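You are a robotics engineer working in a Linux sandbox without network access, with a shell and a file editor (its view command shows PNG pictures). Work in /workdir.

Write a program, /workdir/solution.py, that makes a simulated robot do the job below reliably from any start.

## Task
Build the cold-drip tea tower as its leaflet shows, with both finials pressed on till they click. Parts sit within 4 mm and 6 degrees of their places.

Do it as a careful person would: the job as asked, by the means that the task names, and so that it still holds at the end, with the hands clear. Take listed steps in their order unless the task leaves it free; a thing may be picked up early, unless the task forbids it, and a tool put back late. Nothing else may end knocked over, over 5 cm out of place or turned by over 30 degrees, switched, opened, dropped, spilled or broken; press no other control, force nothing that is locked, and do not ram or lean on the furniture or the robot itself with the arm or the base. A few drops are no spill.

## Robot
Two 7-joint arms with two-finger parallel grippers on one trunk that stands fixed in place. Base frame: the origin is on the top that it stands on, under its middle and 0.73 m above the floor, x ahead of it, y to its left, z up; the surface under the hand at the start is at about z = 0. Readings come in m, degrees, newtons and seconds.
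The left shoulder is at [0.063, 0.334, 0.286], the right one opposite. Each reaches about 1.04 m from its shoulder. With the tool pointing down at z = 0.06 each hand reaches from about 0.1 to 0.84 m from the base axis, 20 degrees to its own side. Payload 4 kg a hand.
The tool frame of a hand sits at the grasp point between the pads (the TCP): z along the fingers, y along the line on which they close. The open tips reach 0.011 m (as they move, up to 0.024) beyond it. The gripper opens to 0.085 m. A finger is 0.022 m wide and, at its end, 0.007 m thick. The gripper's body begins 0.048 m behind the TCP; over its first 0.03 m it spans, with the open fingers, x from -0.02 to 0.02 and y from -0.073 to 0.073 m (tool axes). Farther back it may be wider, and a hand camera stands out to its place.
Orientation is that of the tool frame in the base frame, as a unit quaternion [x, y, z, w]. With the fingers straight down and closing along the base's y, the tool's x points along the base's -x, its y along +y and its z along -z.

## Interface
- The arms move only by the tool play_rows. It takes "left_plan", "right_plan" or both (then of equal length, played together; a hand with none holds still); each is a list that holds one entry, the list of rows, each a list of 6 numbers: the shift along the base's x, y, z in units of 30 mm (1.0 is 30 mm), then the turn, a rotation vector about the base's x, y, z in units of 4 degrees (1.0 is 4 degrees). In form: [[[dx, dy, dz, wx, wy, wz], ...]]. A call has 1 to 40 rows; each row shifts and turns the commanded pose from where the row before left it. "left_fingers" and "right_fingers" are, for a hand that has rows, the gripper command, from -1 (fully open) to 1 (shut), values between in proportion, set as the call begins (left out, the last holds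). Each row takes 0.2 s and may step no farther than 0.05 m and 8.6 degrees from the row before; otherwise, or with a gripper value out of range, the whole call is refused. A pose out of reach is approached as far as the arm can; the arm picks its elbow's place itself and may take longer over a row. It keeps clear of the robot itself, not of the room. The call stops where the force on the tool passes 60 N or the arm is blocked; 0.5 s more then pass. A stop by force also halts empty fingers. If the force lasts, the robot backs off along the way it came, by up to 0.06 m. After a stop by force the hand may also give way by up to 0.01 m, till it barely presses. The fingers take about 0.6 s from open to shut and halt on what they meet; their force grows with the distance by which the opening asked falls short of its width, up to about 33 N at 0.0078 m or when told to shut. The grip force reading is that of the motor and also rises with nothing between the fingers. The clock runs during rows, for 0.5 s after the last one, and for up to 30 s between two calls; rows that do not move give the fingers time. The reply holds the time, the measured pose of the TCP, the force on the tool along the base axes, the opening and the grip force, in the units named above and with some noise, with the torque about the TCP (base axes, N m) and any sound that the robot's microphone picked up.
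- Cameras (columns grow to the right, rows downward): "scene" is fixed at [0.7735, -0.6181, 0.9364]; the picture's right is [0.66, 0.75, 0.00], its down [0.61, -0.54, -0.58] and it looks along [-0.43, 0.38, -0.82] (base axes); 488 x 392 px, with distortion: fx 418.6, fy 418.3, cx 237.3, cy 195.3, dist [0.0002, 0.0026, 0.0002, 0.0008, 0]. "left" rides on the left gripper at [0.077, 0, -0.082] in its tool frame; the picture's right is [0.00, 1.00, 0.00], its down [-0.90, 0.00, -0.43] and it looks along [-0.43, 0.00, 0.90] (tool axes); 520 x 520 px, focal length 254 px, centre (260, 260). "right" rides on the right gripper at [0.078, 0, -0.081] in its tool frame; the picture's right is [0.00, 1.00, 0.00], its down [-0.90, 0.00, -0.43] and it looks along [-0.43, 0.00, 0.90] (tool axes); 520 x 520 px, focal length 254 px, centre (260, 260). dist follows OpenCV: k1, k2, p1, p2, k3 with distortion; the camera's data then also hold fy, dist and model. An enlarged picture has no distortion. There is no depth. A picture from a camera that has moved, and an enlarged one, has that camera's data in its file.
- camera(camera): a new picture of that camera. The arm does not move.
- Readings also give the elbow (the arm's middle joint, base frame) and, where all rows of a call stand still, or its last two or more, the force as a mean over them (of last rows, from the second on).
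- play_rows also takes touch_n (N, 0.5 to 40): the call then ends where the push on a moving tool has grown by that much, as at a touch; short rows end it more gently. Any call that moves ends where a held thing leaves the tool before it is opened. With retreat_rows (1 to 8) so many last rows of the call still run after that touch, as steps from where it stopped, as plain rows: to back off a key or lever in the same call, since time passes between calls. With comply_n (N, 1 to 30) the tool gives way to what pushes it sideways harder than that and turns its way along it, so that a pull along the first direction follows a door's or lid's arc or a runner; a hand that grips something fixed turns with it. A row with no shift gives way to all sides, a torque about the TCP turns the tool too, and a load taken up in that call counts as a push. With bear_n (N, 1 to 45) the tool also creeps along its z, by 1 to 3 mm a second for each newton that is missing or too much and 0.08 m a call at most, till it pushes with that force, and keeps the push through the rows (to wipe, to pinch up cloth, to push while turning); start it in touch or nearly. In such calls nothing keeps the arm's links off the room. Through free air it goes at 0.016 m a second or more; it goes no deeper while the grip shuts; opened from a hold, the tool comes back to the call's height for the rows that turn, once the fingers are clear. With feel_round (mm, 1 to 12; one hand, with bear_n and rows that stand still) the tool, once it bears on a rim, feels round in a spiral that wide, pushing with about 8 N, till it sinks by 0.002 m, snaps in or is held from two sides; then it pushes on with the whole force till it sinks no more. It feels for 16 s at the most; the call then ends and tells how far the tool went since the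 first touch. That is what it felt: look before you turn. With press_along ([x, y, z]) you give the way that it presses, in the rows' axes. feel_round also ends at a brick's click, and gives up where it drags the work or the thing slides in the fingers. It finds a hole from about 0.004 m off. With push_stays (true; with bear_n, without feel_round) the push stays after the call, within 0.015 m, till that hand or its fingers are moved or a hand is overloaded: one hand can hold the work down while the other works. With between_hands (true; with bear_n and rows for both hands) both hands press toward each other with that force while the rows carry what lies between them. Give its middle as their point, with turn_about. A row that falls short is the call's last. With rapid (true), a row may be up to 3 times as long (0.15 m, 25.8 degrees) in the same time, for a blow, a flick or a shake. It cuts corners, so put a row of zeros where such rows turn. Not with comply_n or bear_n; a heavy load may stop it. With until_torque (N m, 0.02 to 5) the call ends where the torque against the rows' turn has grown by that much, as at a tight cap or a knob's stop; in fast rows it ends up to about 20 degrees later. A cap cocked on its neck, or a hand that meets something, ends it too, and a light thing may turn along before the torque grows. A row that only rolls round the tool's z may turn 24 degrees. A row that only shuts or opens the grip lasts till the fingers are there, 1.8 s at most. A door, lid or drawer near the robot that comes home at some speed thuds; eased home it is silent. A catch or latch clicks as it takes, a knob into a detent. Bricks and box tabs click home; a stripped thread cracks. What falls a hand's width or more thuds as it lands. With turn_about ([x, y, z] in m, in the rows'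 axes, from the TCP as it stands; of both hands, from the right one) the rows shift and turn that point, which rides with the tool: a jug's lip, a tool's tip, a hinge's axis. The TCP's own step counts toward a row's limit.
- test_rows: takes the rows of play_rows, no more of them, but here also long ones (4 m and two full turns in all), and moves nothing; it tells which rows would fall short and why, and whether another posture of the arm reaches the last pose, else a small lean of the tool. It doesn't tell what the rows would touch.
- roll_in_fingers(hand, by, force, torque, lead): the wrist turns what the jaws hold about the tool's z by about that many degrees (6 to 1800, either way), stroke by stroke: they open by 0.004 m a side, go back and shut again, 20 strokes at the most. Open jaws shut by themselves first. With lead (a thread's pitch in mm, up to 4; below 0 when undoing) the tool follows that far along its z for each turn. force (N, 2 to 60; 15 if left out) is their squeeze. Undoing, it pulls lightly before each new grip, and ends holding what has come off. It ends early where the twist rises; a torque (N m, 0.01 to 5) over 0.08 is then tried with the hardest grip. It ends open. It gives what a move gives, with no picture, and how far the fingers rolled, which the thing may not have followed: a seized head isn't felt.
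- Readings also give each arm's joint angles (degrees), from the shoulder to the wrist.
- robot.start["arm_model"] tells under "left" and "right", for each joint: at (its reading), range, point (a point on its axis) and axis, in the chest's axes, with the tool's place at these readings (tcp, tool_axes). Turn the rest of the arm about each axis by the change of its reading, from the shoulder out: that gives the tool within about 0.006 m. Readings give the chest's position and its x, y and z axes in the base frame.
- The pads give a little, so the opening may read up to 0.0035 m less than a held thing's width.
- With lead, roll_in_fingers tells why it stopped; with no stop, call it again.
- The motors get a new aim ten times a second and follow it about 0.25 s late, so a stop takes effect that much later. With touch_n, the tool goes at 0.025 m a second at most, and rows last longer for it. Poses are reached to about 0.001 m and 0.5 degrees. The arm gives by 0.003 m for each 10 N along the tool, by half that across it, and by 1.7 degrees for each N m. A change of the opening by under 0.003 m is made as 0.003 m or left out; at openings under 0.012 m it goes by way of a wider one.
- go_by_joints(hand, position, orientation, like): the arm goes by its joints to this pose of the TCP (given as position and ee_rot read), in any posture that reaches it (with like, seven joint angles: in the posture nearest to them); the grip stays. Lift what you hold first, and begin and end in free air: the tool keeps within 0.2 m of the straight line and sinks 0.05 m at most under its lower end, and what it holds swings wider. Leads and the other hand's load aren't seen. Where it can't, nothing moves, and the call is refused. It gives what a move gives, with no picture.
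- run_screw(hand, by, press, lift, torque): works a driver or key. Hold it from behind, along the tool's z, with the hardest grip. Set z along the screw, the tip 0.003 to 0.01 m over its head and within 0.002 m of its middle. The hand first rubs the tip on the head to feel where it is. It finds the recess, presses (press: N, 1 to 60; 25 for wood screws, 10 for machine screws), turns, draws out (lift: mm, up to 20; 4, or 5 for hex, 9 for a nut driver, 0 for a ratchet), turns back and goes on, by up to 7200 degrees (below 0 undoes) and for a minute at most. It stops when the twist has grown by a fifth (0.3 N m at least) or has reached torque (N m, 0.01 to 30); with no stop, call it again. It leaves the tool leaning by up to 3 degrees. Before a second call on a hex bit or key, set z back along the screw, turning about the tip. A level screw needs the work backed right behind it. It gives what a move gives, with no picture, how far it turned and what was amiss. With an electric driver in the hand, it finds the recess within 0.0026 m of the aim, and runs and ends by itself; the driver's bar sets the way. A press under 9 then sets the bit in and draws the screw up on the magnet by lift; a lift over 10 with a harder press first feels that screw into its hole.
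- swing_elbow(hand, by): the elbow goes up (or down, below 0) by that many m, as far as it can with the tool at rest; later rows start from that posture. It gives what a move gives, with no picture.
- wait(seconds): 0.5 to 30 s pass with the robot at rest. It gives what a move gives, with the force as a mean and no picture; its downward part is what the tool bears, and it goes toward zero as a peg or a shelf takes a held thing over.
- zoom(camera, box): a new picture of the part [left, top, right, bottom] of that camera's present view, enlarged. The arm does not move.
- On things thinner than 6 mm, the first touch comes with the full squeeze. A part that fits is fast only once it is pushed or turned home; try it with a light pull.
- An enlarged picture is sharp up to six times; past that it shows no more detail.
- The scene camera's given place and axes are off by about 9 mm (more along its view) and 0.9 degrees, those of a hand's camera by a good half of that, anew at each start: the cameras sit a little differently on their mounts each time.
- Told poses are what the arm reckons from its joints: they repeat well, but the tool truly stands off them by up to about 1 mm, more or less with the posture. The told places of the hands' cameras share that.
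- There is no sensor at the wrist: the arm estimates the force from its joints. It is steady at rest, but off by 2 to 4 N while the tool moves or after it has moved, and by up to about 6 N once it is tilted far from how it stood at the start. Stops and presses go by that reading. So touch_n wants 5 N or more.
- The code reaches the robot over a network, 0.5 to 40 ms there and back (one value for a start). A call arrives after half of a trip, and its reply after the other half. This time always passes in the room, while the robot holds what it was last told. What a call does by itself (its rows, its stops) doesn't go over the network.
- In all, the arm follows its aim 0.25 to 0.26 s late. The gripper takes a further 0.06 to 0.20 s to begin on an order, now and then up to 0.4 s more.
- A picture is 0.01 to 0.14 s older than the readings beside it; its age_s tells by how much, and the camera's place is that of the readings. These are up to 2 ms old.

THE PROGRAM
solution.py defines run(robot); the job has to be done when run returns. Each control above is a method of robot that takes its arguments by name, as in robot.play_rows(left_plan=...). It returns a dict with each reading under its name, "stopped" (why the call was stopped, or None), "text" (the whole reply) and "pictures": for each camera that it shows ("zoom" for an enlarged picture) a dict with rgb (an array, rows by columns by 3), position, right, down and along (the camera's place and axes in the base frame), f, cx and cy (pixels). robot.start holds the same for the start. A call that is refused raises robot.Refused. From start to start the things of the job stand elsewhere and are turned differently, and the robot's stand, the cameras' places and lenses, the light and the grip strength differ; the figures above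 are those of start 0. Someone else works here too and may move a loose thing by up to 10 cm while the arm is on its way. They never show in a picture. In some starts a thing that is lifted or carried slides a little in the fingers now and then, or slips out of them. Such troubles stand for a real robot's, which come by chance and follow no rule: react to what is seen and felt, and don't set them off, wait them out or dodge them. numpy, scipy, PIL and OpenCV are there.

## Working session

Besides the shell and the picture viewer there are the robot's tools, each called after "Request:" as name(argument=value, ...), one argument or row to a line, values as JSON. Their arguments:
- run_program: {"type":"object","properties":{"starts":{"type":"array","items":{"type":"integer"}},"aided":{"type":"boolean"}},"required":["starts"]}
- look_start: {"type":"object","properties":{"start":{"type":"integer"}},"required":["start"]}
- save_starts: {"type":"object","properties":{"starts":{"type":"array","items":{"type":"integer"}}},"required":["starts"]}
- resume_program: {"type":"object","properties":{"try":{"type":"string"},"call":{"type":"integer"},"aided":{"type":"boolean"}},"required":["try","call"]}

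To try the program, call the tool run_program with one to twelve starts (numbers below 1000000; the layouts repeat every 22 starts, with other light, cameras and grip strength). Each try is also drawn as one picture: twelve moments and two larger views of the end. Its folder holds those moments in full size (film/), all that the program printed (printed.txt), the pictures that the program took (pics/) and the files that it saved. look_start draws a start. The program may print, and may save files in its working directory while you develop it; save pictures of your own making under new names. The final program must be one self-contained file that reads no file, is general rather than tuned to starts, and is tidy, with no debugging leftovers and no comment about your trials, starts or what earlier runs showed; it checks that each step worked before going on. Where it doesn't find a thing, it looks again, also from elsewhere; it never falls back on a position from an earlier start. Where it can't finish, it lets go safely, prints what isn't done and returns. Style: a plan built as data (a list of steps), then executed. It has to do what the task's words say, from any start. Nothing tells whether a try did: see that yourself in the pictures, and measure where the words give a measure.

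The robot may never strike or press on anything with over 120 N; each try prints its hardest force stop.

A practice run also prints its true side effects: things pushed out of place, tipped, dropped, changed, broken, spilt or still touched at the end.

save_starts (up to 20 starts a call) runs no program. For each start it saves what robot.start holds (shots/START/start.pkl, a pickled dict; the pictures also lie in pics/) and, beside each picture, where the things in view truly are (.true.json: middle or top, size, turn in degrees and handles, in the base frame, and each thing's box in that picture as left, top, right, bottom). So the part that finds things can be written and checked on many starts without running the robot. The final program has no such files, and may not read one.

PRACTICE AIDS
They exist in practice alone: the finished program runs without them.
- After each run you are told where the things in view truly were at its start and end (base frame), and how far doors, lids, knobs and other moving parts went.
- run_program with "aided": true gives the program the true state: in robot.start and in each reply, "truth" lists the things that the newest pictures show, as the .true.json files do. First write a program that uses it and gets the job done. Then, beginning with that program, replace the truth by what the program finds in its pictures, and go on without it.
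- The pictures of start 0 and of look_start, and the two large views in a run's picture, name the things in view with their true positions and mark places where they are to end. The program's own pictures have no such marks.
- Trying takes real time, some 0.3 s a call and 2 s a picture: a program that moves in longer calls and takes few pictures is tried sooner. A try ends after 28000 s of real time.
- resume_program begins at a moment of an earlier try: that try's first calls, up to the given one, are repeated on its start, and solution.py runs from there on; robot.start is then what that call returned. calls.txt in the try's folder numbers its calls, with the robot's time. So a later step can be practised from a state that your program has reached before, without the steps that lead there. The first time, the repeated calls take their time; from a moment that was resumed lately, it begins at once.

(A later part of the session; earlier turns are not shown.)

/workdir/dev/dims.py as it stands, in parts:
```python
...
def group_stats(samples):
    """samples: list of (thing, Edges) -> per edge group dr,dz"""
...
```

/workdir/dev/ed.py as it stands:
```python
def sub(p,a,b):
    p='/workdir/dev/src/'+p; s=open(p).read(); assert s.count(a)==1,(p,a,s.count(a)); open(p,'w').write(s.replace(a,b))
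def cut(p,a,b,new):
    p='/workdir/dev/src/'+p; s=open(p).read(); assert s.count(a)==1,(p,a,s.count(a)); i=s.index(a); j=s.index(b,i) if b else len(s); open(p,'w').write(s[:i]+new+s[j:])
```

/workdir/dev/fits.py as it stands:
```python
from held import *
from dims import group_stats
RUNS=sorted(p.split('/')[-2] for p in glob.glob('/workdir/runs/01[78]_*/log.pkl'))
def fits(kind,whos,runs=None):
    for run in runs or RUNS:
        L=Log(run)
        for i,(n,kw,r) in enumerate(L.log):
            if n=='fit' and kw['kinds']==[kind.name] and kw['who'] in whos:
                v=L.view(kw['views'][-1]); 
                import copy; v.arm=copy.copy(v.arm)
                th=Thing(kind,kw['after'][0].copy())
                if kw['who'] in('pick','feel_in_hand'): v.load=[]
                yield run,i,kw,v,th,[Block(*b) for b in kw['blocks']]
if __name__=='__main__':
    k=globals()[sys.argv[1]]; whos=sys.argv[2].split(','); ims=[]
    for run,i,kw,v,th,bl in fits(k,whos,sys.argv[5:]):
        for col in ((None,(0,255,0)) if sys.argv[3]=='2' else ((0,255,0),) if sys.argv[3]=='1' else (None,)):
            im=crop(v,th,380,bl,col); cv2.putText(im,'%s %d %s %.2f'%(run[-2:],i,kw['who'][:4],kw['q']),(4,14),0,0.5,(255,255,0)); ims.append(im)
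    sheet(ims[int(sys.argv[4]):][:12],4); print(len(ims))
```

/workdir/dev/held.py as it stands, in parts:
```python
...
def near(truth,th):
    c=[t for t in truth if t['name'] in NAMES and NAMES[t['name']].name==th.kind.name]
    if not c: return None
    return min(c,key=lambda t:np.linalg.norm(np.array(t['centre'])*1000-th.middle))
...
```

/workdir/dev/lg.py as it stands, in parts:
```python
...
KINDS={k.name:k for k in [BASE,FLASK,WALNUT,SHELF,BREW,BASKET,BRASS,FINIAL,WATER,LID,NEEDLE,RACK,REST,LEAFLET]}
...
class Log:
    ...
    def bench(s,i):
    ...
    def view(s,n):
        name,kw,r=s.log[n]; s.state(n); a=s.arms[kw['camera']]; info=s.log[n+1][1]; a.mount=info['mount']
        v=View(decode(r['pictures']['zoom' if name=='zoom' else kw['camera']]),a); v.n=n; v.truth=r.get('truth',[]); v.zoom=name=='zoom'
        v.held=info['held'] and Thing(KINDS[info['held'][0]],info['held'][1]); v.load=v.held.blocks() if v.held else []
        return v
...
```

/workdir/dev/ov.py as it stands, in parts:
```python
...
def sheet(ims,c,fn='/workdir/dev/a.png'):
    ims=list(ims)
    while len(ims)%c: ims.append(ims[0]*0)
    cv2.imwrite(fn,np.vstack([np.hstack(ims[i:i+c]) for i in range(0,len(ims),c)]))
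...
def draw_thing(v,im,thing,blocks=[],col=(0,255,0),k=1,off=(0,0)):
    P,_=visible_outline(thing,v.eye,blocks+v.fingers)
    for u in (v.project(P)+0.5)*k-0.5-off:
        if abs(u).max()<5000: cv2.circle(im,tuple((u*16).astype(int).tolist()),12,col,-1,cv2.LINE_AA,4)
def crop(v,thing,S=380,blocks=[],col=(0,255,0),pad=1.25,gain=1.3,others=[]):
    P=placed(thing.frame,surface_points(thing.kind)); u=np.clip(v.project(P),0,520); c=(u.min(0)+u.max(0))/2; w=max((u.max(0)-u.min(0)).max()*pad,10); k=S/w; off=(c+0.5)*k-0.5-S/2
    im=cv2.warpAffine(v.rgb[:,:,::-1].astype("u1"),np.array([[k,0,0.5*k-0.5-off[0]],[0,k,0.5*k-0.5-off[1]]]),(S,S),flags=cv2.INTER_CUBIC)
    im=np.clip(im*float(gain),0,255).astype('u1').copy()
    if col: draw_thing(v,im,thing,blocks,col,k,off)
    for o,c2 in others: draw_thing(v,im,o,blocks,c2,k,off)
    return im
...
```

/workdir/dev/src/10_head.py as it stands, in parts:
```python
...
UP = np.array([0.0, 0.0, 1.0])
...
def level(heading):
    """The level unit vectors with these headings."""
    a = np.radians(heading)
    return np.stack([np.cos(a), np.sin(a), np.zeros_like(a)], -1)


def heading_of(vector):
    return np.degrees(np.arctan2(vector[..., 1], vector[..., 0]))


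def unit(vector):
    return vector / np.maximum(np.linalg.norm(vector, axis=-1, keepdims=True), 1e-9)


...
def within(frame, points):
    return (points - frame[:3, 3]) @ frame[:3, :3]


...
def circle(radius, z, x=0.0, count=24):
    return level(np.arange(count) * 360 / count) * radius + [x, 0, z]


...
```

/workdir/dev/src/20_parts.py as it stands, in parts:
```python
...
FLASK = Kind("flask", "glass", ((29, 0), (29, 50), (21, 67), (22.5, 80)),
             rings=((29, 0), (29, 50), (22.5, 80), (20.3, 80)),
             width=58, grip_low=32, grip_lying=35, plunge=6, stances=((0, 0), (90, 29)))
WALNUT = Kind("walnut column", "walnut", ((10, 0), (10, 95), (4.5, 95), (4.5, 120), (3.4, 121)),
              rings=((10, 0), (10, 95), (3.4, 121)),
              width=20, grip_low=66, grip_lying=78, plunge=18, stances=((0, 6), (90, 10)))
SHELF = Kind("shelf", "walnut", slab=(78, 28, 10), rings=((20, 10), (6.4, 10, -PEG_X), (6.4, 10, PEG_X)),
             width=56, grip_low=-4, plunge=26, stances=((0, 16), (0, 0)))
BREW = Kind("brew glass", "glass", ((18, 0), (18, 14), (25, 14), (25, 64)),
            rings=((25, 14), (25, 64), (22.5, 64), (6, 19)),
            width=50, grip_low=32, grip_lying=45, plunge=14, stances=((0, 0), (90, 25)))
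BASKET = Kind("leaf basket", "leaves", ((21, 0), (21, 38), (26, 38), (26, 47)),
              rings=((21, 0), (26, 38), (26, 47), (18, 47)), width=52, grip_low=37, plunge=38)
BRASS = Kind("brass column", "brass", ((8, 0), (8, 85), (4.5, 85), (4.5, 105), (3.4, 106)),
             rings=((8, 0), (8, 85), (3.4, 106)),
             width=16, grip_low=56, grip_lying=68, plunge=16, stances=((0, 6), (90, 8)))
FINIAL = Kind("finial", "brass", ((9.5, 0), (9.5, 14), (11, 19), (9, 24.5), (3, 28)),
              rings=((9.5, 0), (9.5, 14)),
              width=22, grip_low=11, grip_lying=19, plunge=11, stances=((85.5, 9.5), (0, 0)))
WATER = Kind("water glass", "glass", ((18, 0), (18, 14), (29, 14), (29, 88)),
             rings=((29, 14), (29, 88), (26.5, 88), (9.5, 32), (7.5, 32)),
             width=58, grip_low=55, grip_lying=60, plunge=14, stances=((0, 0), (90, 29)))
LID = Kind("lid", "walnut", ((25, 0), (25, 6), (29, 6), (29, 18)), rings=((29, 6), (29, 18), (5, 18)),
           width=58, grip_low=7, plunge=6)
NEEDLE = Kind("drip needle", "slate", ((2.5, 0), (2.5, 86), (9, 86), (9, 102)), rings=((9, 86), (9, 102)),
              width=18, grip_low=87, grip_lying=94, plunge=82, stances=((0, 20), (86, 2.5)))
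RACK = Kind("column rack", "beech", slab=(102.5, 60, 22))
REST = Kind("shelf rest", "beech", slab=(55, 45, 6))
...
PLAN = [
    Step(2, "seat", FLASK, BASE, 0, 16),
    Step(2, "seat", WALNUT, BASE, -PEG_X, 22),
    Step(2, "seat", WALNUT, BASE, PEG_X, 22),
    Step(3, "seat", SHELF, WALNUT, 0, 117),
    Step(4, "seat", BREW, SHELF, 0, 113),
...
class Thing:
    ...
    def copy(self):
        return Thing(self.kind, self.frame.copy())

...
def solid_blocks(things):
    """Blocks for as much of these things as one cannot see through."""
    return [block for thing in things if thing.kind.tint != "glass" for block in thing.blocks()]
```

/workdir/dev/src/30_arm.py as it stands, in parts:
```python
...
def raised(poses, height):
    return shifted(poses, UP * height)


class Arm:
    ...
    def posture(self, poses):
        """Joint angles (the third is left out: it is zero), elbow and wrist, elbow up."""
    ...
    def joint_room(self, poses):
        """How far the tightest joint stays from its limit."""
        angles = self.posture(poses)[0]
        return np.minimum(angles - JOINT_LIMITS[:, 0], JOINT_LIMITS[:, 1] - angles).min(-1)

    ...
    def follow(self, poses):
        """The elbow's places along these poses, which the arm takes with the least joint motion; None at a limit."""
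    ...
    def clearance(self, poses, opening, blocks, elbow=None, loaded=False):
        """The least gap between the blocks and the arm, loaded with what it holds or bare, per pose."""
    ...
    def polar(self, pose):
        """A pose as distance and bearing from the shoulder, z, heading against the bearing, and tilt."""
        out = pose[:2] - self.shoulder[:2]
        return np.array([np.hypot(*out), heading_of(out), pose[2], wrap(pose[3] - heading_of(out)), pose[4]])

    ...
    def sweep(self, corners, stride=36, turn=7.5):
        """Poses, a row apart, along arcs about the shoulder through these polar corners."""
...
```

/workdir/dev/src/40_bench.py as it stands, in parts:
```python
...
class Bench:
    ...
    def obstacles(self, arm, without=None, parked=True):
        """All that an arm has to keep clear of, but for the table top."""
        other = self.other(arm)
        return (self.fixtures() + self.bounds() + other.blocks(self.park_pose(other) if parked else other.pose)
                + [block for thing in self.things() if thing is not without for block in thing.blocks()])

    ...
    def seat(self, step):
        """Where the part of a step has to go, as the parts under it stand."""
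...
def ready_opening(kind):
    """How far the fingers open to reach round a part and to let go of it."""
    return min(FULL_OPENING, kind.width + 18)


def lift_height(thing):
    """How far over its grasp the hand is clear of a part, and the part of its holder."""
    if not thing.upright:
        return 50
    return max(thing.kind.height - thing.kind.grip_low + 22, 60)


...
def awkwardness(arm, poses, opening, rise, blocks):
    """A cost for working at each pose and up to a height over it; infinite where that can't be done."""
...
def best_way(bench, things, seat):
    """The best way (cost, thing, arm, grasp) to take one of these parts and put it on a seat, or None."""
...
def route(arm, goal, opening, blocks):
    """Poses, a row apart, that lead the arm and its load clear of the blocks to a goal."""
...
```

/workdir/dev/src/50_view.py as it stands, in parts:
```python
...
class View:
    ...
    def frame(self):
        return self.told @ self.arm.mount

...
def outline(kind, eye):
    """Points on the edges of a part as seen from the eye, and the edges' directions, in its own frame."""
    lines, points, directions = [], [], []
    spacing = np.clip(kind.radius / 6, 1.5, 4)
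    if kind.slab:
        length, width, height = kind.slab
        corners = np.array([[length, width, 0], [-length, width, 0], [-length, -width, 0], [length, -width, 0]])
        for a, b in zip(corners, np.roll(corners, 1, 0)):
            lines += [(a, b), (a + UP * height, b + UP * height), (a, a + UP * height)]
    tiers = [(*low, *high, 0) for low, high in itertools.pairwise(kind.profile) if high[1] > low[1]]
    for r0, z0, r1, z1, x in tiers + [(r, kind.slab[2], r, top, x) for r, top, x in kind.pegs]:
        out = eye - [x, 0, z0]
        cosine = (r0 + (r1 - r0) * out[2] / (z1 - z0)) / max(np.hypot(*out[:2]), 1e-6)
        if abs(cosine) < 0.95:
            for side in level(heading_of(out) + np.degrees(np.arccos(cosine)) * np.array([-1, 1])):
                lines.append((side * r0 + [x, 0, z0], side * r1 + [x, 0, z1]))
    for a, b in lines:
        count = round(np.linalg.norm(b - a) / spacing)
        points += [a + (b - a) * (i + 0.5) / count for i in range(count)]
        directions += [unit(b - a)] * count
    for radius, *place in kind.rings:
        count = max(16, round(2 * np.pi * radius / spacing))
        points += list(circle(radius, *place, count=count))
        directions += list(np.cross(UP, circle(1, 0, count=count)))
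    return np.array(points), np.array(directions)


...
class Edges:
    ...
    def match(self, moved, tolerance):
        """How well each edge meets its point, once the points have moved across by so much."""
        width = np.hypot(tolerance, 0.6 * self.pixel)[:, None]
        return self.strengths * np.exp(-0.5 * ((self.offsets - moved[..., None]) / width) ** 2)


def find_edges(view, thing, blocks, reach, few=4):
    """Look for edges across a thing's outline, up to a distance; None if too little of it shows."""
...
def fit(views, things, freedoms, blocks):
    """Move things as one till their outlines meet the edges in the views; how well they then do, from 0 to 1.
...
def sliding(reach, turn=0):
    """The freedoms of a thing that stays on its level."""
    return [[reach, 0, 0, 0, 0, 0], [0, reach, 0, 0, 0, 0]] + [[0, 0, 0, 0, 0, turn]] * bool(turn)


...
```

View /workdir/dev/a.png

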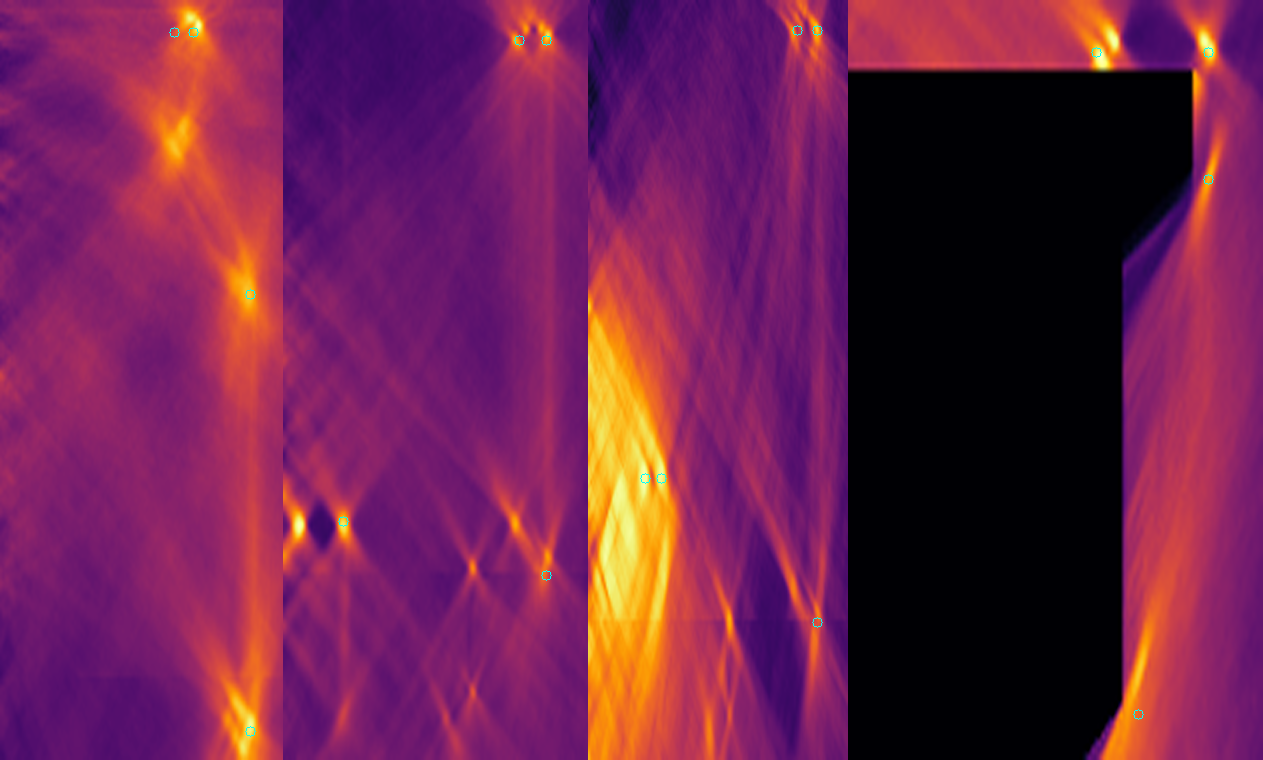

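```bash
cd /workdir/dev; cat > t9.py <<'EOF'
from fits import *
import dataclasses
def stats(k,k2=None,whos=('sight','pick','inspect'),runs=None):
    S=[];Q=[];D=[]
    for run,i,kw,v,th,bl in fits(k,whos,runs):
        if kw['q']<0.45 or (k is FINIAL and kw['q']<0.7): continue
        t=Thing(k2 or k,th.frame.copy()); q=fit([v],[t],sliding(2.5,4*(bool(k.slab) or not th.upright)),bl); Q.append(q)
        e=find_edges(v,t,bl,2)
        if e: S.append((t,e))
        tr=near(v.truth,th)
        if tr: D.append((np.array(tr['centre'])*1000-t.middle)@level(np.array([0,90])+heading_of(v.eye-t.middle)).T)
    D=np.array(D); D=D[np.abs(D).max(1)<8]
    print('==',k.name,len(S),'q %.2f'%np.mean(Q),'err toward eye/side mean',D.mean(0),'sd',D.std(0)); group_stats(S)
R=dataclasses.replace
if __name__=='__main__':
    stats(FLASK); stats(FLASK,R(FLASK,profile=((29,0),(29,50),(20.5,67),(23,80)),rings=((29,0),(29,50),(23,80),(21,80),(20.5,67),(26.5,2))))
    stats(BREW,R(BREW,rings=((25,14),(25,64),(22,64),(6,18),(2,18),(22,18),(18,14))))
    stats(WATER,R(WATER,rings=((29,14),(29,88),(26,88),(9.5,32),(7.5,32),(18,14))))
    for k in (BASKET,WALNUT,BRASS,SHELF,FINIAL,LID,NEEDLE): stats(k)
EOF
time python t9.py
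```

```text
== flask 33 q 0.56 err toward eye/side mean [ 1.58 -1.04] sd [1.44 1.04]
('flask', 'ring', 20.3, 80) n 987 dr 0.19 dz -0.09 rms 0.45 match 0.40
('flask', 'ring', 22.5, 80) n 1062 dr 0.12 dz 0.12 rms 0.38 match 0.59
('flask', 'ring', 29, 0) n 1261 dr -0.04 dz 0.18 rms 0.37 match 0.57
('flask', 'ring', 29, 50) n 1466 dr 0.01 dz 0.01 rms 0.37 match 0.54
('flask', 'sil', '[0]', 0) n 750 dr 0.00 dz 0.00 rms 0.25 match 0.80
('flask', 'sil', '[1]', 0) n 319 dr 0.03 dz 0.01 rms 0.45 match 0.52
('flask', 'sil', '[2]', 0) n 198 dr 0.04 dz -0.00 rms 0.33 match 0.70
== flask 33 q 0.57 err toward eye/side mean [ 1.45 -1.03] sd [1.35 0.95]
('flask', 'ring', 20.5, 67) n 1048 dr -0.07 dz -0.13 rms 0.40 match 0.52
('flask', 'ring', 21, 80) n 1013 dr 0.10 dz 0.10 rms 0.40 match 0.51
('flask', 'ring', 23, 80) n 1089 dr 0.10 dz 0.23 rms 0.29 match 0.69
('flask', 'ring', 26.5, 2) n 1172 dr 0.06 dz -0.29 rms 0.37 match 0.43
('flask', 'ring', 29, 0) n 1262 dr -0.05 dz 0.29 rms 0.37 match 0.56
('flask', 'ring', 29, 50) n 1465 dr 0.03 dz 0.03 rms 0.35 match 0.56
('flask', 'sil', '[0]', 0) n 750 dr 0.03 dz 0.00 rms 0.25 match 0.81
('flask', 'sil', '[1]', 0) n 321 dr -0.10 dz -0.05 rms 0.45 match 0.52
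('flask', 'sil', '[2]', 0) n 198 dr -0.01 dz 0.00 rms 0.30 match 0.76
== brew glass 25 q 0.74 err toward eye/side mean [ 0.42 -0.04] sd [1.34 0.47]
('brew glass', 'ring', 18, 14) n 560 dr 0.16 dz 0.09 rms 0.14 match 0.69
('brew glass', 'ring', 2, 18) n 400 dr -0.15 dz 0.15 rms 0.05 match 0.92
('brew glass', 'ring', 22, 18) n 875 dr 0.13 dz 0.28 rms 0.18 match 0.66
('brew glass', 'ring', 22, 64) n 864 dr 0.11 dz -0.23 rms 0.21 match 0.74
('brew glass', 'ring', 25, 14) n 766 dr -0.02 dz 0.16 rms 0.36 match 0.58
('brew glass', 'ring', 25, 64) n 921 dr 0.11 dz 0.03 rms 0.23 match 0.79
('brew glass', 'ring', 6, 18) n 400 dr 0.02 dz 0.14 rms 0.07 match 0.89
('brew glass', 'sil', '[0]', 0) n 160 dr 0.01 dz 0.00 rms 0.24 match 0.61
('brew glass', 'sil', '[2]', 0) n 575 dr 0.01 dz 0.00 rms 0.19 match 0.88
== water glass 5 q 0.76 err toward eye/side mean [1.23 1.09] sd [0.16 0.11]
('water glass', 'ring', 18, 14) n 112 dr 0.03 dz -0.10 rms 0.18 match 0.76
('water glass', 'ring', 26, 88) n 205 dr -0.02 dz -0.21 rms 0.19 match 0.79
('water glass', 'ring', 29, 14) n 181 dr 0.01 dz -0.05 rms 0.40 match 0.49
('water glass', 'ring', 29, 88) n 223 dr 0.01 dz 0.01 rms 0.22 match 0.84
('water glass', 'ring', 7.5, 32) n 80 dr -0.10 dz 0.17 rms 0.14 match 0.89
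('water glass', 'ring', 9.5, 32) n 80 dr 0.03 dz 0.15 rms 0.15 match 0.91
('water glass', 'sil', '[0]', 0) n 32 dr 0.08 dz 0.00 rms 0.34 match 0.40
('water glass', 'sil', '[2]', 0) n 180 dr -0.04 dz 0.00 rms 0.20 match 0.86
== leaf basket 25 q 0.76 err toward eye/side mean [ 0.07 -0.28] sd [1.05 1.47]
('leaf basket', 'ring', 18, 47) n 700 dr 0.29 dz -0.38 rms 0.21 match 0.72
('leaf basket', 'ring', 21, 0) n 327 dr -0.15 dz 0.27 rms 0.39 match 0.56
('leaf basket', 'ring', 26, 38) n 440 dr 0.01 dz -0.02 rms 0.21 match 0.80
('leaf basket', 'ring', 26, 47) n 965 dr -0.02 dz 0.23 rms 0.23 match 0.84
('leaf basket', 'sil', '[0]', 0) n 82 dr 0.18 dz 0.00 rms 0.21 match 0.78
('leaf basket', 'sil', '[2]', 0) n 92 dr -0.13 dz 0.00 rms 0.25 match 0.80
== walnut column 50 q 0.86 err toward eye/side mean [ 0.56 -0.41] sd [1.22 1.02]
('walnut column', 'ring', 10, 95) n 1511 dr 0.00 dz 0.00 rms 0.21 match 0.86
('walnut column', 'ring', 3.4, 121) n 715 dr -0.03 dz 0.38 rms 0.32 match 0.66
('walnut column', 'sil', '[0]', 0) n 4566 dr 0.06 dz 0.00 rms 0.13 match 0.93
('walnut column', 'sil', '[2]', 0) n 1500 dr -0.00 dz 0.00 rms 0.17 match 0.91
('walnut column', 'sil', '[3]', 0) n 24 dr 0.08 dz 0.08 rms 0.32 match 0.70
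== brass column 51 q 0.87 err toward eye/side mean [ 0.98 -0.39] sd [1.34 0.96]
('brass column', 'ring', 3.4, 106) n 758 dr -0.03 dz 0.16 rms 0.22 match 0.84
('brass column', 'ring', 8, 85) n 1304 dr -0.15 dz -0.12 rms 0.24 match 0.80
('brass column', 'sil', '[0]', 0) n 4494 dr 0.07 dz 0.00 rms 0.14 match 0.91
('brass column', 'sil', '[2]', 0) n 1326 dr 0.03 dz 0.00 rms 0.10 match 0.96
('brass column', 'sil', '[3]', 0) n 26 dr 0.09 dz 0.10 rms 0.28 match 0.77
== shelf 49 q 0.72 err toward eye/side mean [-0.01 -0.44] sd [1.35 0.83]
('shelf', 'ring', 20, 10) n 1519 dr 0.03 dz 0.14 rms 0.52 match 0.48
('shelf', 'ring', 6.4, 10) n 1383 dr 0.02 dz 0.31 rms 0.40 match 0.61
('shelf', 'slab', 'corner', 0) n 172 dr 0.01 dz 0.00 rms 0.25 match 0.84
('shelf', 'slab', 'end', 0) n 560 dr 0.00 dz -0.15 rms 0.16 match 0.90
('shelf', 'slab', 'end', 10) n 1084 dr 0.14 dz 0.37 rms 0.31 match 0.66
('shelf', 'slab', 'side', 10) n 3615 dr 0.07 dz -0.04 rms 0.17 match 0.90
== finial 25 q 0.80 err toward eye/side mean [ 0.91 -0.62] sd [1.2  0.79]
('finial', 'ring', 9.5, 0) n 541 dr 0.01 dz 0.06 rms 0.16 match 0.90
('finial', 'ring', 9.5, 14) n 432 dr 0.11 dz -0.11 rms 0.22 match 0.80
('finial', 'sil', '[0]', 0) n 396 dr 0.02 dz -0.00 rms 0.17 match 0.90
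('finial', 'sil', '[1]', 0) n 134 dr 0.13 dz -0.04 rms 0.21 match 0.82
('finial', 'sil', '[2]', 0) n 141 dr 0.09 dz 0.03 rms 0.23 match 0.80
('finial', 'sil', '[3]', 0) n 96 dr 0.10 dz 0.17 rms 0.21 match 0.75
== lid 5 q 0.76 err toward eye/side mean [1.27 0.22] sd [0.5  0.23]
('lid', 'ring', 29, 18) n 219 dr 0.12 dz -0.03 rms 0.15 match 0.88
('lid', 'ring', 29, 6) n 93 dr -0.02 dz 0.11 rms 0.15 match 0.86
('lid', 'ring', 5, 18) n 80 dr 0.33 dz 0.67 rms 0.22 match 0.54
('lid', 'sil', '[2]', 0) n 26 dr -0.03 dz 0.00 rms 0.19 match 0.89
== drip needle 5 q 0.68 err toward eye/side mean [1.23 1.06] sd [1.12 0.31]
('drip needle', 'ring', 9, 102) n 183 dr -0.01 dz -0.14 rms 0.07 match 0.97
('drip needle', 'ring', 9, 86) n 89 dr -0.21 dz 0.51 rms 0.19 match 0.66
('drip needle', 'sil', '[0]', 0) n 284 dr 0.13 dz 0.00 rms 0.43 match 0.42
('drip needle', 'sil', '[2]', 0) n 99 dr -0.07 dz 0.00 rms 0.10 match 0.94
real	0m18.349s
user	0m20.112s
sys	0m0.643s
```

```bash
cd /workdir/dev; python lg.py 018_start25 479 540 | cut -c1-200 | grep -E "fit|##"; python - <<'EOF'
from fits import *
ims=[]
for k,runs,whos,n in ((FINIAL,['018_start25'],('sight','pick','feel_in_hand'),8),(SHELF,['018_start22'],('sight','inspect'),3),(LID,['018_start22'],('sight',),2),(NEEDLE,['018_start22'],('sight','feel_in_hand'),4)):
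    S=list(fits(k,whos,runs))[:n]
    for run,i,kw,v,th,bl in S[(1 if k in(NEEDLE,SHELF) else 0):]:
        im=crop(v,th,380,bl,pad=1.25 if k is not SHELF else 0.9); cv2.putText(im,'%s %d %s %.2f'%(run[-2:],i,kw['who'][:4],kw['q']),(4,14),0,0.5,(255,255,0)); ims.append(im)
sheet(ims,4)
EOF
```

```text
479 ## seat panel 6: seat the finial (first)
480 ## pick 
485    fit sight finial 1 q 0.50 [6.8 0.3 0. ] [ 3.6  0.  -0.3]
486    fit sight finial 1 q 0.42 [ 2.  -4.8  0. ] [ 8.3  0.  -0.6]
487 ## pick 
491    fit sight finial 1 q 0.80 [0.8 1.7 0. ] [18.8 -0.  -1.5]
492    fit sight finial 1 q 0.52 [-4.1  0.5  0. ] [-10.9   0.    0.9]
493 ## pick 
497    fit sight finial 1 q 0.78 [ 0.2 -0.   0. ] [ 0.4  0.  -0. ]
498    fit sight finial 1 q 0.45 [-0.1 -5.   0. ] [-2.   0.   0.2]
502    fit sight finial 1 q 0.78 [-0.4  1.1  0. ] [-1.3  0.   0.1]
503    fit sight finial 1 q 0.56 [0.2 1.4 0. ] [-0.5  0.   0. ]
508    fit sight finial 1 q 0.63 [1.2 0.3 0. ] [ 4.8  0.  -0.4]
509    fit sight finial 1 q 0.65 [-0.5 -3.3  0. ] [ 8.3  0.  -0.7]
514    fit pick finial 1 q 0.73 [1.8 0.  0. ] [ 1.9  0.  -0.1]
516 ## line_up 
520    fit sight_tower base 10 q 0.53 [4.4 3.2 0. ] [ 0.   0.  -1.9]
524    fit sight_tower base 10 q 0.58 [-1.3  0.5  0. ] [ 0.   0.  -0.2]
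527    fit line_up brass column 1 q 0.48 [ 1.3 -0.7  0. ] [ 0.  0. -0.]
528    fit feel_in_hand finial 1 q 0.76 [3.3 1.8 3.3] [-0.  -9.6  0.5]
532 ## let_go 
537    fit inspect finial 1 q 0.41 [-2.7 -0.9  0. ] [0. 0. 0.]
538 ## press panel 6: press the finial (first)
```

View /workdir/dev/a.png

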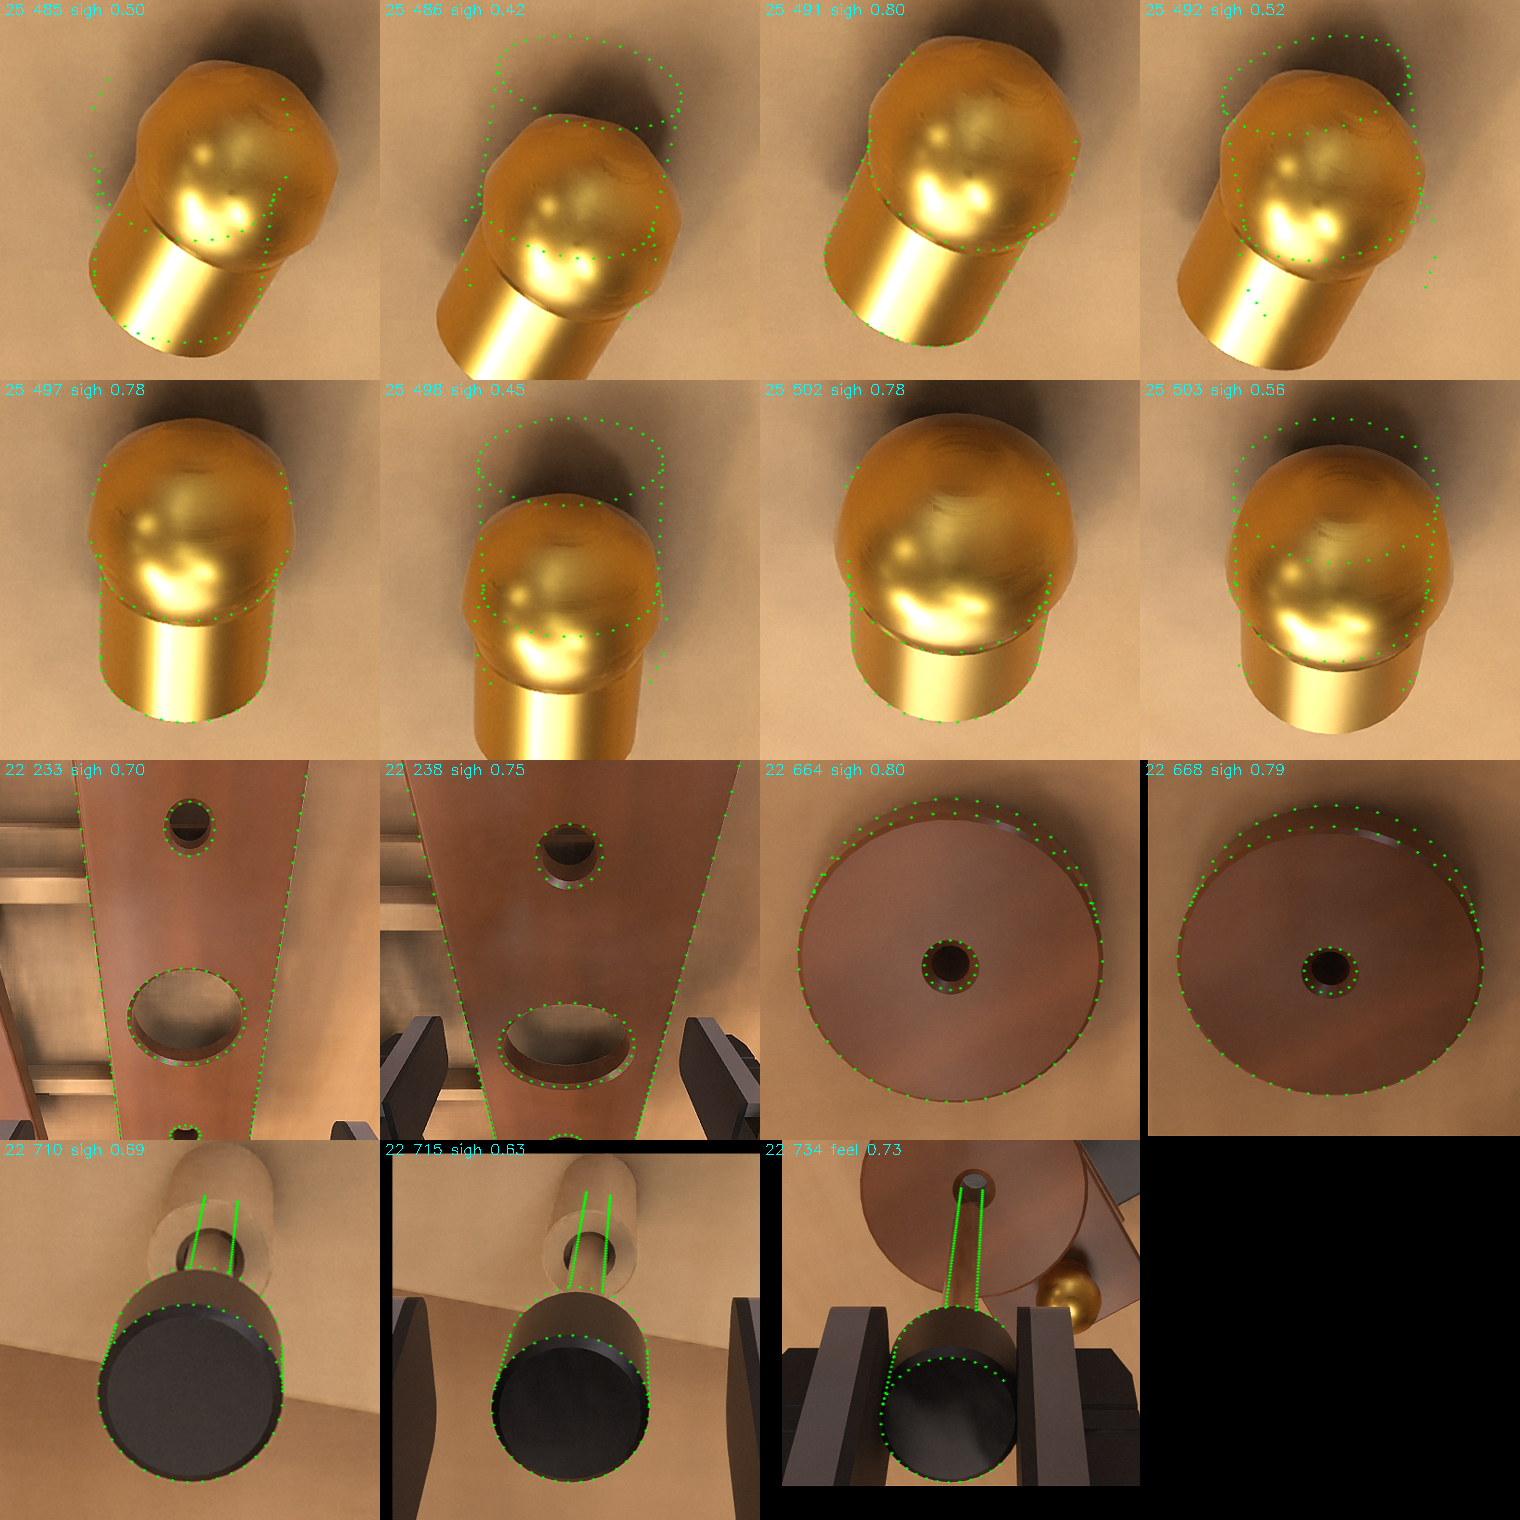

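```bash
cd /workdir/dev; python lg.py 018_start22 462 495 | cut -c1-200; python lg.py 018_start27 478 500 | cut -c1-260; python - <<'EOF'
from fits import *
L=Log('018_start22'); ims=[]
for i,(n,kw,r) in enumerate(L.log):
    if n=='fit' and kw['who']=='sight_tower' and (460<i<495 or 245<i<256 or 528<i<540):
        v=L.view(kw['views'][0]); im=np.clip(v.rgb[:,:,::-1]*1.3,0,255).astype('u1').copy()
        T=[Thing(KINDS[k],f) for k,f in zip(kw['kinds'],kw['after'])]
        for t in T: draw_thing(v,im,t,v.load+solid_blocks(o for o in T if o is not t))
        cv2.putText(im,'%d %.2f'%(i,kw['q']),(4,14),0,0.5,(255,255,0)); ims.append(im)
sheet(ims[:9],3)
EOF
```

```text
462 play r 19  t392 [ 325.7 -139.   304.2  -41.    -0.1] o55.9 f [-0. -1. -1.] q3 -13  
463 zoom right [198, 109, 419, 330]
465    fit sight_tower base 9 q 0.71 [-0.4 -0.4  0. ] [0. 0. 0.]
466 play r 3  t394 [ 293.  -177.9  278.4  -41.1    0. ] o55.9 f [-1.  0.  0.] q3 -12  
467 zoom right [132, 107, 381, 356]
469    fit sight_tower base 9 q 0.00 [-0.3  0.2  0. ] [ 0.  0. -0.]
470 !! {'text': 'the base is not where it was', 'where': ['seat', 'line_up', 'sight_tower']}
471 ## recover the base is not where it was
472 ## seat panel 6: seat the shelf
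473 ## line_up 
474 play r 3  t395 [ 325.9 -138.7  304.1  -41.    -0.1] o55.9 f [ 0. -1.  0.] q3 -13  
475 zoom right [199, 109, 420, 330]
477    fit sight_tower base 9 q 0.69 [-0.1  0.4  0. ] [0. 0. 0.]
478 play r 3  t396 [ 292.8 -177.2  278.2  -41.1    0. ] o55.9 f [-2. -1. -1.] q3 -12  
479 zoom right [132, 107, 381, 356]
481    fit sight_tower base 9 q 0.00 [0. 0. 0.] [ 0.  0. -0.]
482 !! {'text': 'the base is not where it was', 'where': ['seat', 'line_up', 'sight_tower']}
483 ## recover the base is not where it was
484 ## seat panel 6: seat the shelf
485 ## line_up 
486 play r 3  t397 [ 326.1 -138.6  303.7  -41.    -0.1] o55.9 f [-0.  0. -0.] q3 -13  
487 zoom right [198, 110, 419, 331]
489    fit sight_tower base 9 q 0.75 [ 0.1 -0.2  0. ] [ 0.   0.  -0.4]
490 play r 3  t399 [ 293.1 -176.7  278.6  -41.5    0. ] o55.9 f [-1. -0. -0.] q3 -12  
491 zoom right [133, 107, 382, 356]
493    fit sight_tower base 9 q 0.85 [ 0. -0.  0.] [0.  0.  0.4]
494 zoom right [100, 110, 416, 426]
478 play l 14 {'touch_n': 8} t377 [299.6 143.8 228.4  -1.9  -0.3] o56.0 f [1. 1. 1.] q3 11 stopped in row 14 (left hand): the force on the to 
479 ## let_go 
480 play l 1 {'fingers': -0.74} t378 [299.6 143.9 228.3  -1.9  -0.3] o74.5 f [1. 1. 1.] q3 11  
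481 play l 4  t379 [298.7 144.3 278.6  -1.9  -0.3] o74.5 f [ 1.  0. -1.] q3 11  
482 zoom left [147, 136, 380, 369]
484    fit inspect shelf 1 q 0.79 [ 0.6 -0.3  0. ] [0.  0.  0.2]
485 ## seat panel 6: seat the finial (first)
486 ## pick 
487 play l 21  t384 [219.9 675.1 430.4  64.8   0.1] o74.5 f [1. 1. 0.] q3 60  
488 go_b l 0  t388 [219.6 674.9 430.   65.   -0. ] o74.5 f [1. 0. 0.] q3 3  
489 !! {'text': 'no clear path for the right hand', 'where': ['seat', 'fetch', 'pick', 'overlook', 'go', 'route']}
490 ## recover no clear path for the right hand
491 ## search 
492 ## seat panel 6: seat the finial (first)
493 ## pick 
494 !! {'text': 'no clear path for the right hand', 'where': ['seat', 'fetch', 'pick', 'overlook', 'go', 'route']}
495 ## recover no clear path for the right hand
496 ## search 
497 ## seat panel 6: seat the finial (first)
498 ## pick 
499 !! {'text': 'no clear path for the right hand', 'where': ['seat', 'fetch', 'pick', 'overlook', 'go', 'route']}
```

View /workdir/dev/a.png

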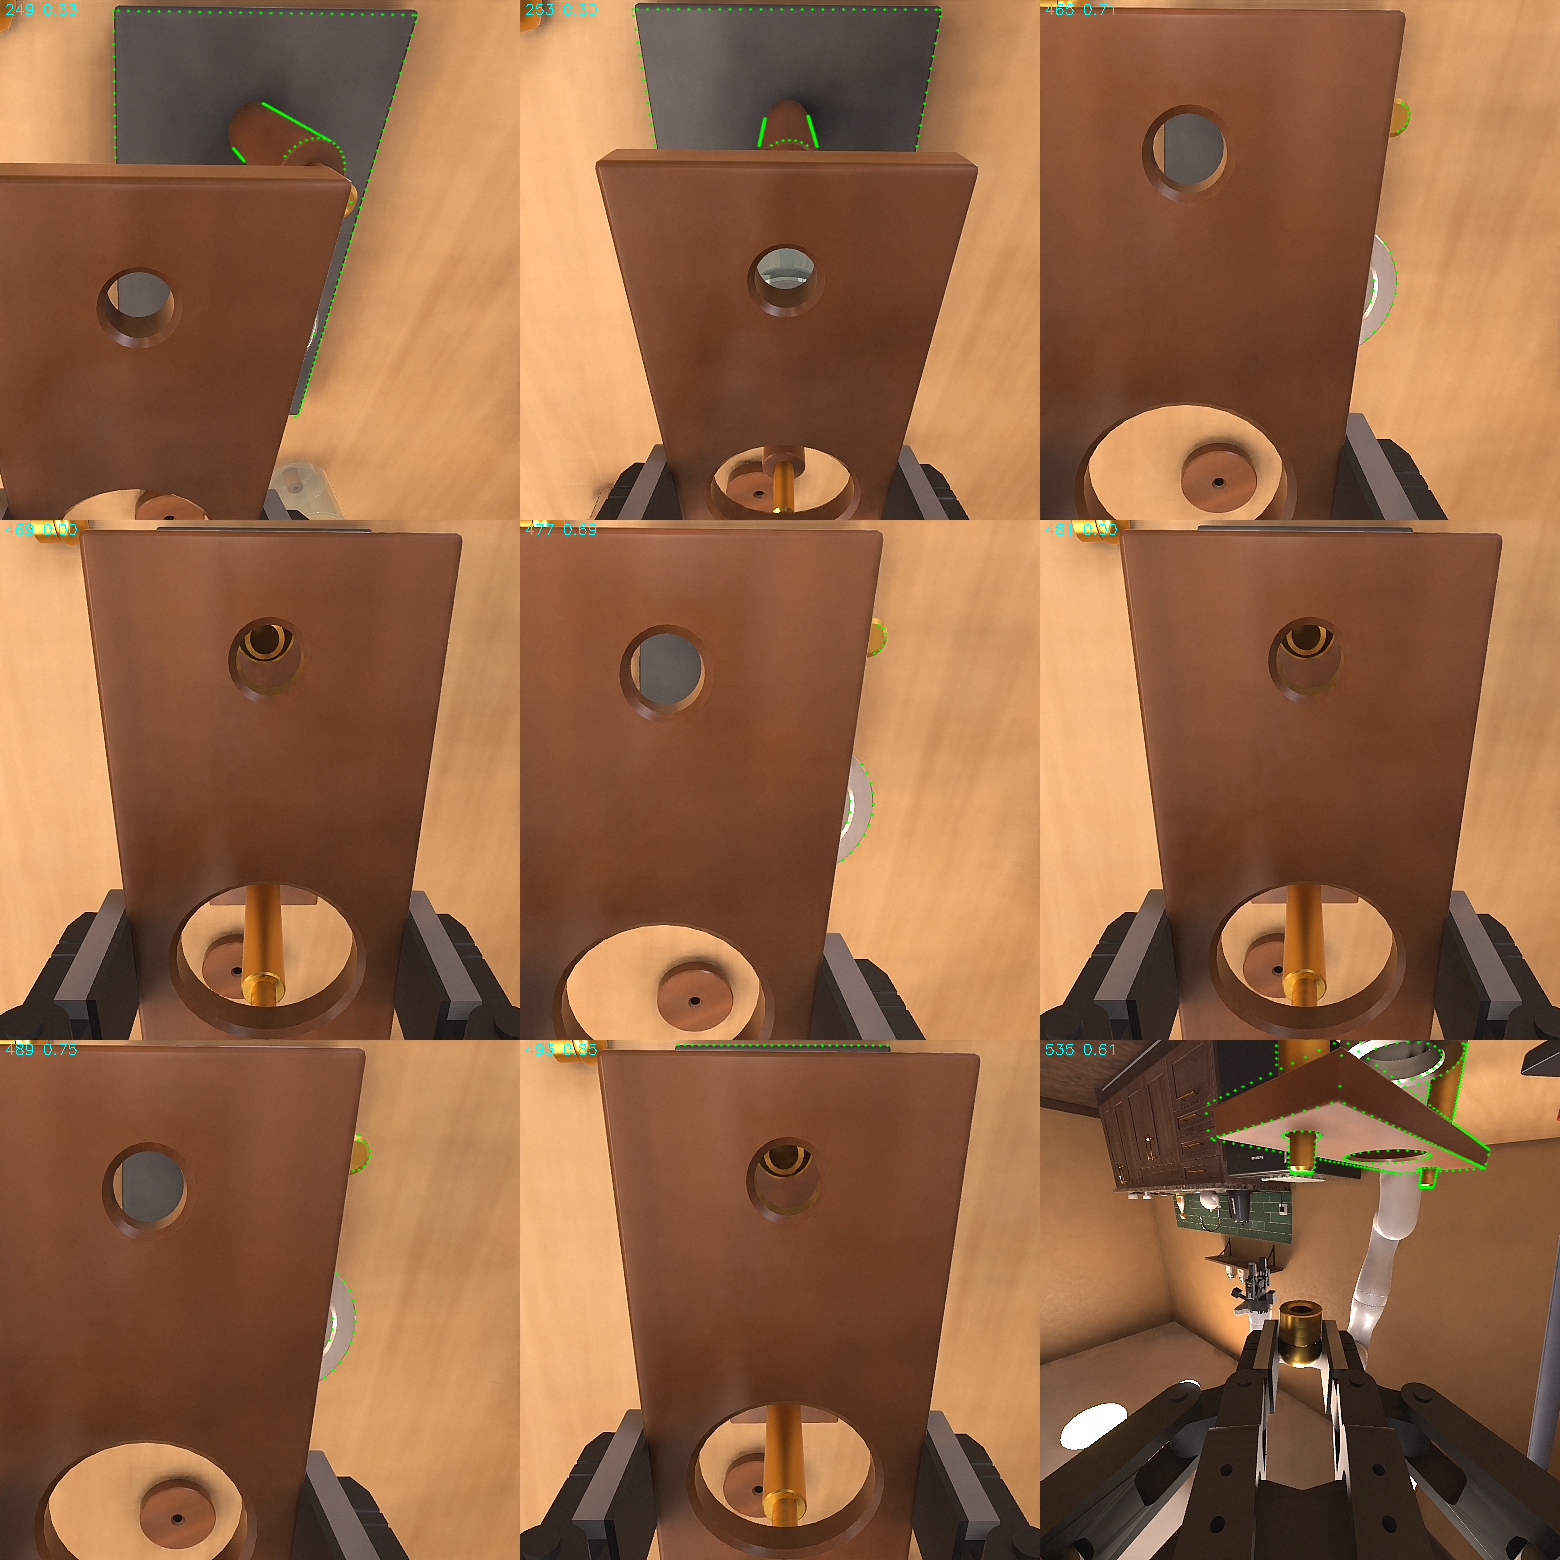

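```bash
cd /workdir/dev; cat > t10.py <<'EOF'
from lg import *
L=Log('018_start27'); b=L.bench(491)
def sort_bench(b,nbuilt):
    th=b.loose; steps=[s for s in PLAN if s.action=='seat']
    b.built=dict(zip(steps,th[:nbuilt])); rest=th[nbuilt:]; b.holders=[t for t in rest if t.kind in(RACK,REST)]; b.loose=[t for t in rest if t.kind not in(RACK,REST)]
sort_bench(b,9)
step=PLAN[9]; things=[t for t in b.loose if t.kind is FINIAL]
for t in things: print(t.middle,t.heading)
c,thing,arm,grasp=best_way(b,things,b.seat(step)); print(c,thing.middle,arm.name,grasp,arm.pose,arm.joints)
rise=lift_height(thing); op=ready_opening(FINIAL)
poses=np.array([raised(grasp,h) for h in np.linspace(max(rise,160-grasp[2]),rise,4)])
print(awkwardness(arm,poses,op,0,b.obstacles(arm)), arm.joint_room(poses)); print(arm.posture(poses)[0]); print(arm.polar(arm.pose),arm.polar(poses[0]))
print(arm.clearance(poses,op,b.obstacles(arm)),arm.clearance(poses,85,b.obstacles(arm)))
for p in poses:
    t=time.time()
    try: print(len(route(arm,p,max(arm.opening,op),b.obstacles(arm,parked=False))))
    except NoPath: print('no')
    print(time.time()-t)
for z in (430,350,300,250,200):
    s,e=arm.polar(arm.pose),arm.polar(poses[0]); e2=e.copy(); e2[2]=z
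    fine=arm.sweep([s,e2,e],14,4); el=arm.follow(fine)
    print(z,arm.joint_room(fine).min(),arm.clearance(fine,op,b.obstacles(arm),None,True).min(),None if el is None else arm.clearance(fine,op,b.obstacles(arm),el,True).min())
EOF
python t10.py
```

```text
[310.51 265.99  10.6 ] -262.4058711235179
[172.98 246.28  10.6 ] 9.093825921558633
6.959923477342176 [172.98 246.28  10.6 ] right [187.13 248.54  27.35 189.09 -42.  ] [ 428.4  -237.4   429.     14.25    0.44] [14.3  9.5  0.6 73.5 -0.2 97.3  0.4]
[2.92 2.71 2.24 2.51] [ 9.23 12.   14.51 16.75]
[[ -61.51   66.84   34.43   33.26  104.77 -126.51]
 [ -61.51   68.29   36.29   32.83  102.   -128.36]
 [ -61.51   70.01   37.54   32.52   99.49 -130.  ]
 [ -61.51   71.99   38.23   32.31   97.25 -131.44]]
[379.81  14.08 429.     0.17   0.44] [592.15  77.6  160.   111.49 -42.  ]
[15.85 17.15 26.4  18.86] [ 8.58 17.15  6.88  3.83]
no
3.79843807220459
no
3.7100939750671387
no
3.9576008319854736
no
4.127614736557007
430 -21.357782113005925 15.847715057651879 15.728657074914963
350 -17.71130712144972 15.847715057651879 15.847715057651879
300 -15.141724790972034 15.847715057651879 15.847715057651879
250 -2.4359580517349144 15.847715057651879 15.847715057651879
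200 4.639572238020747 -8.090180572696484 -8.090180572696484
```

```bash
cd /workdir/dev; python - <<'EOF'
from ed import *
sub('50_view.py','''    for radius, *place in kind.rings:
        count = max(16, round(2 * np.pi * radius / spacing))
        points += list(circle(radius, *place, count=count))
        directions += list(np.cross(UP, circle(1, 0, count=count)))
    return''','''    bends = {bend: (before, after) for before, bend, after in zip(*(kind.profile[i:] for i in range(3)))}
    for ring in dict.fromkeys([*kind.rings, *bends]):
        count = max(16, round(2 * np.pi * ring[0] / spacing))
        rim, out, shown = circle(*ring, count=count), circle(1, 0, count=count), np.full(count, True)
        if ring not in kind.rings:      # a bend shows only where the surface turns away from the eye
            slopes = np.diff([bends[ring][0], ring, bends[ring][1]], axis=0)
            shown = np.prod([((out * dz - UP * dr) * (eye - rim)).sum(1) for dr, dz in slopes], axis=0) < 0
        points += list(rim[shown])
        directions += list(np.cross(UP, out[shown]))
    return''')
EOF
cat > t11.py <<'EOF'
from t9 import *
from scipy.optimize import minimize
S=[]
for run,i,kw,v,th,bl in fits(FINIAL,('sight','pick','feel_in_hand','inspect')):
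    if kw['q']>0.7 and not(run=='018_start25' and i>505): S.append((v,th,bl))
print(len(S))
def rep(k,full=True):
    G=[];Q=[]
    for v,th,bl in S:
        t=Thing(k,th.frame.copy()); Q.append(fit([v],[t],sliding(1.5,3)+[[0,0,1,0,0,0]],bl)); e=find_edges(v,t,bl,1.5)
        L=within(t.frame,e.points); A=e.across@t.frame[:3,:3]; m=e.match(np.zeros(len(L)),0.5); j=m.argmax(1); o=e.offsets[np.arange(len(L)),j]
        n=unit(L*[1,1,0]); G.append(np.c_[np.hypot(L[:,0],L[:,1]),L[:,2],(A*n).sum(1),A[:,2],o,m.max(1)])
    G=np.vstack(G); print('q',np.mean(Q),np.min(Q))
    return G
G=rep(FINIAL)
im=np.full((900,500,3),255,'u1')
for r,z,ar,az,o,w in G:
    if w>0.4:
        nn=ar*ar+az*az
        if nn>0.3: cv2.circle(im,(int((r+o*ar/nn)*30),int(880-(z+o*az/nn)*30)),1,(0,0,200),-1)
cv2.polylines(im,[np.array([(r*30,880-z*30) for r,z in FINIAL.profile]).astype(int)],False,(0,150,0))
ims=[crop(v,th,300,bl) for v,th,bl in S[::max(1,len(S)//9)][:9]]
cv2.imwrite('a.png',np.hstack([im,np.vstack([np.hstack(ims[i:i+3]) for i in (0,3,6)])]))
EOF
python t11.py
```

```text
27
q 0.8262153668189126 0.7671546781809416
```

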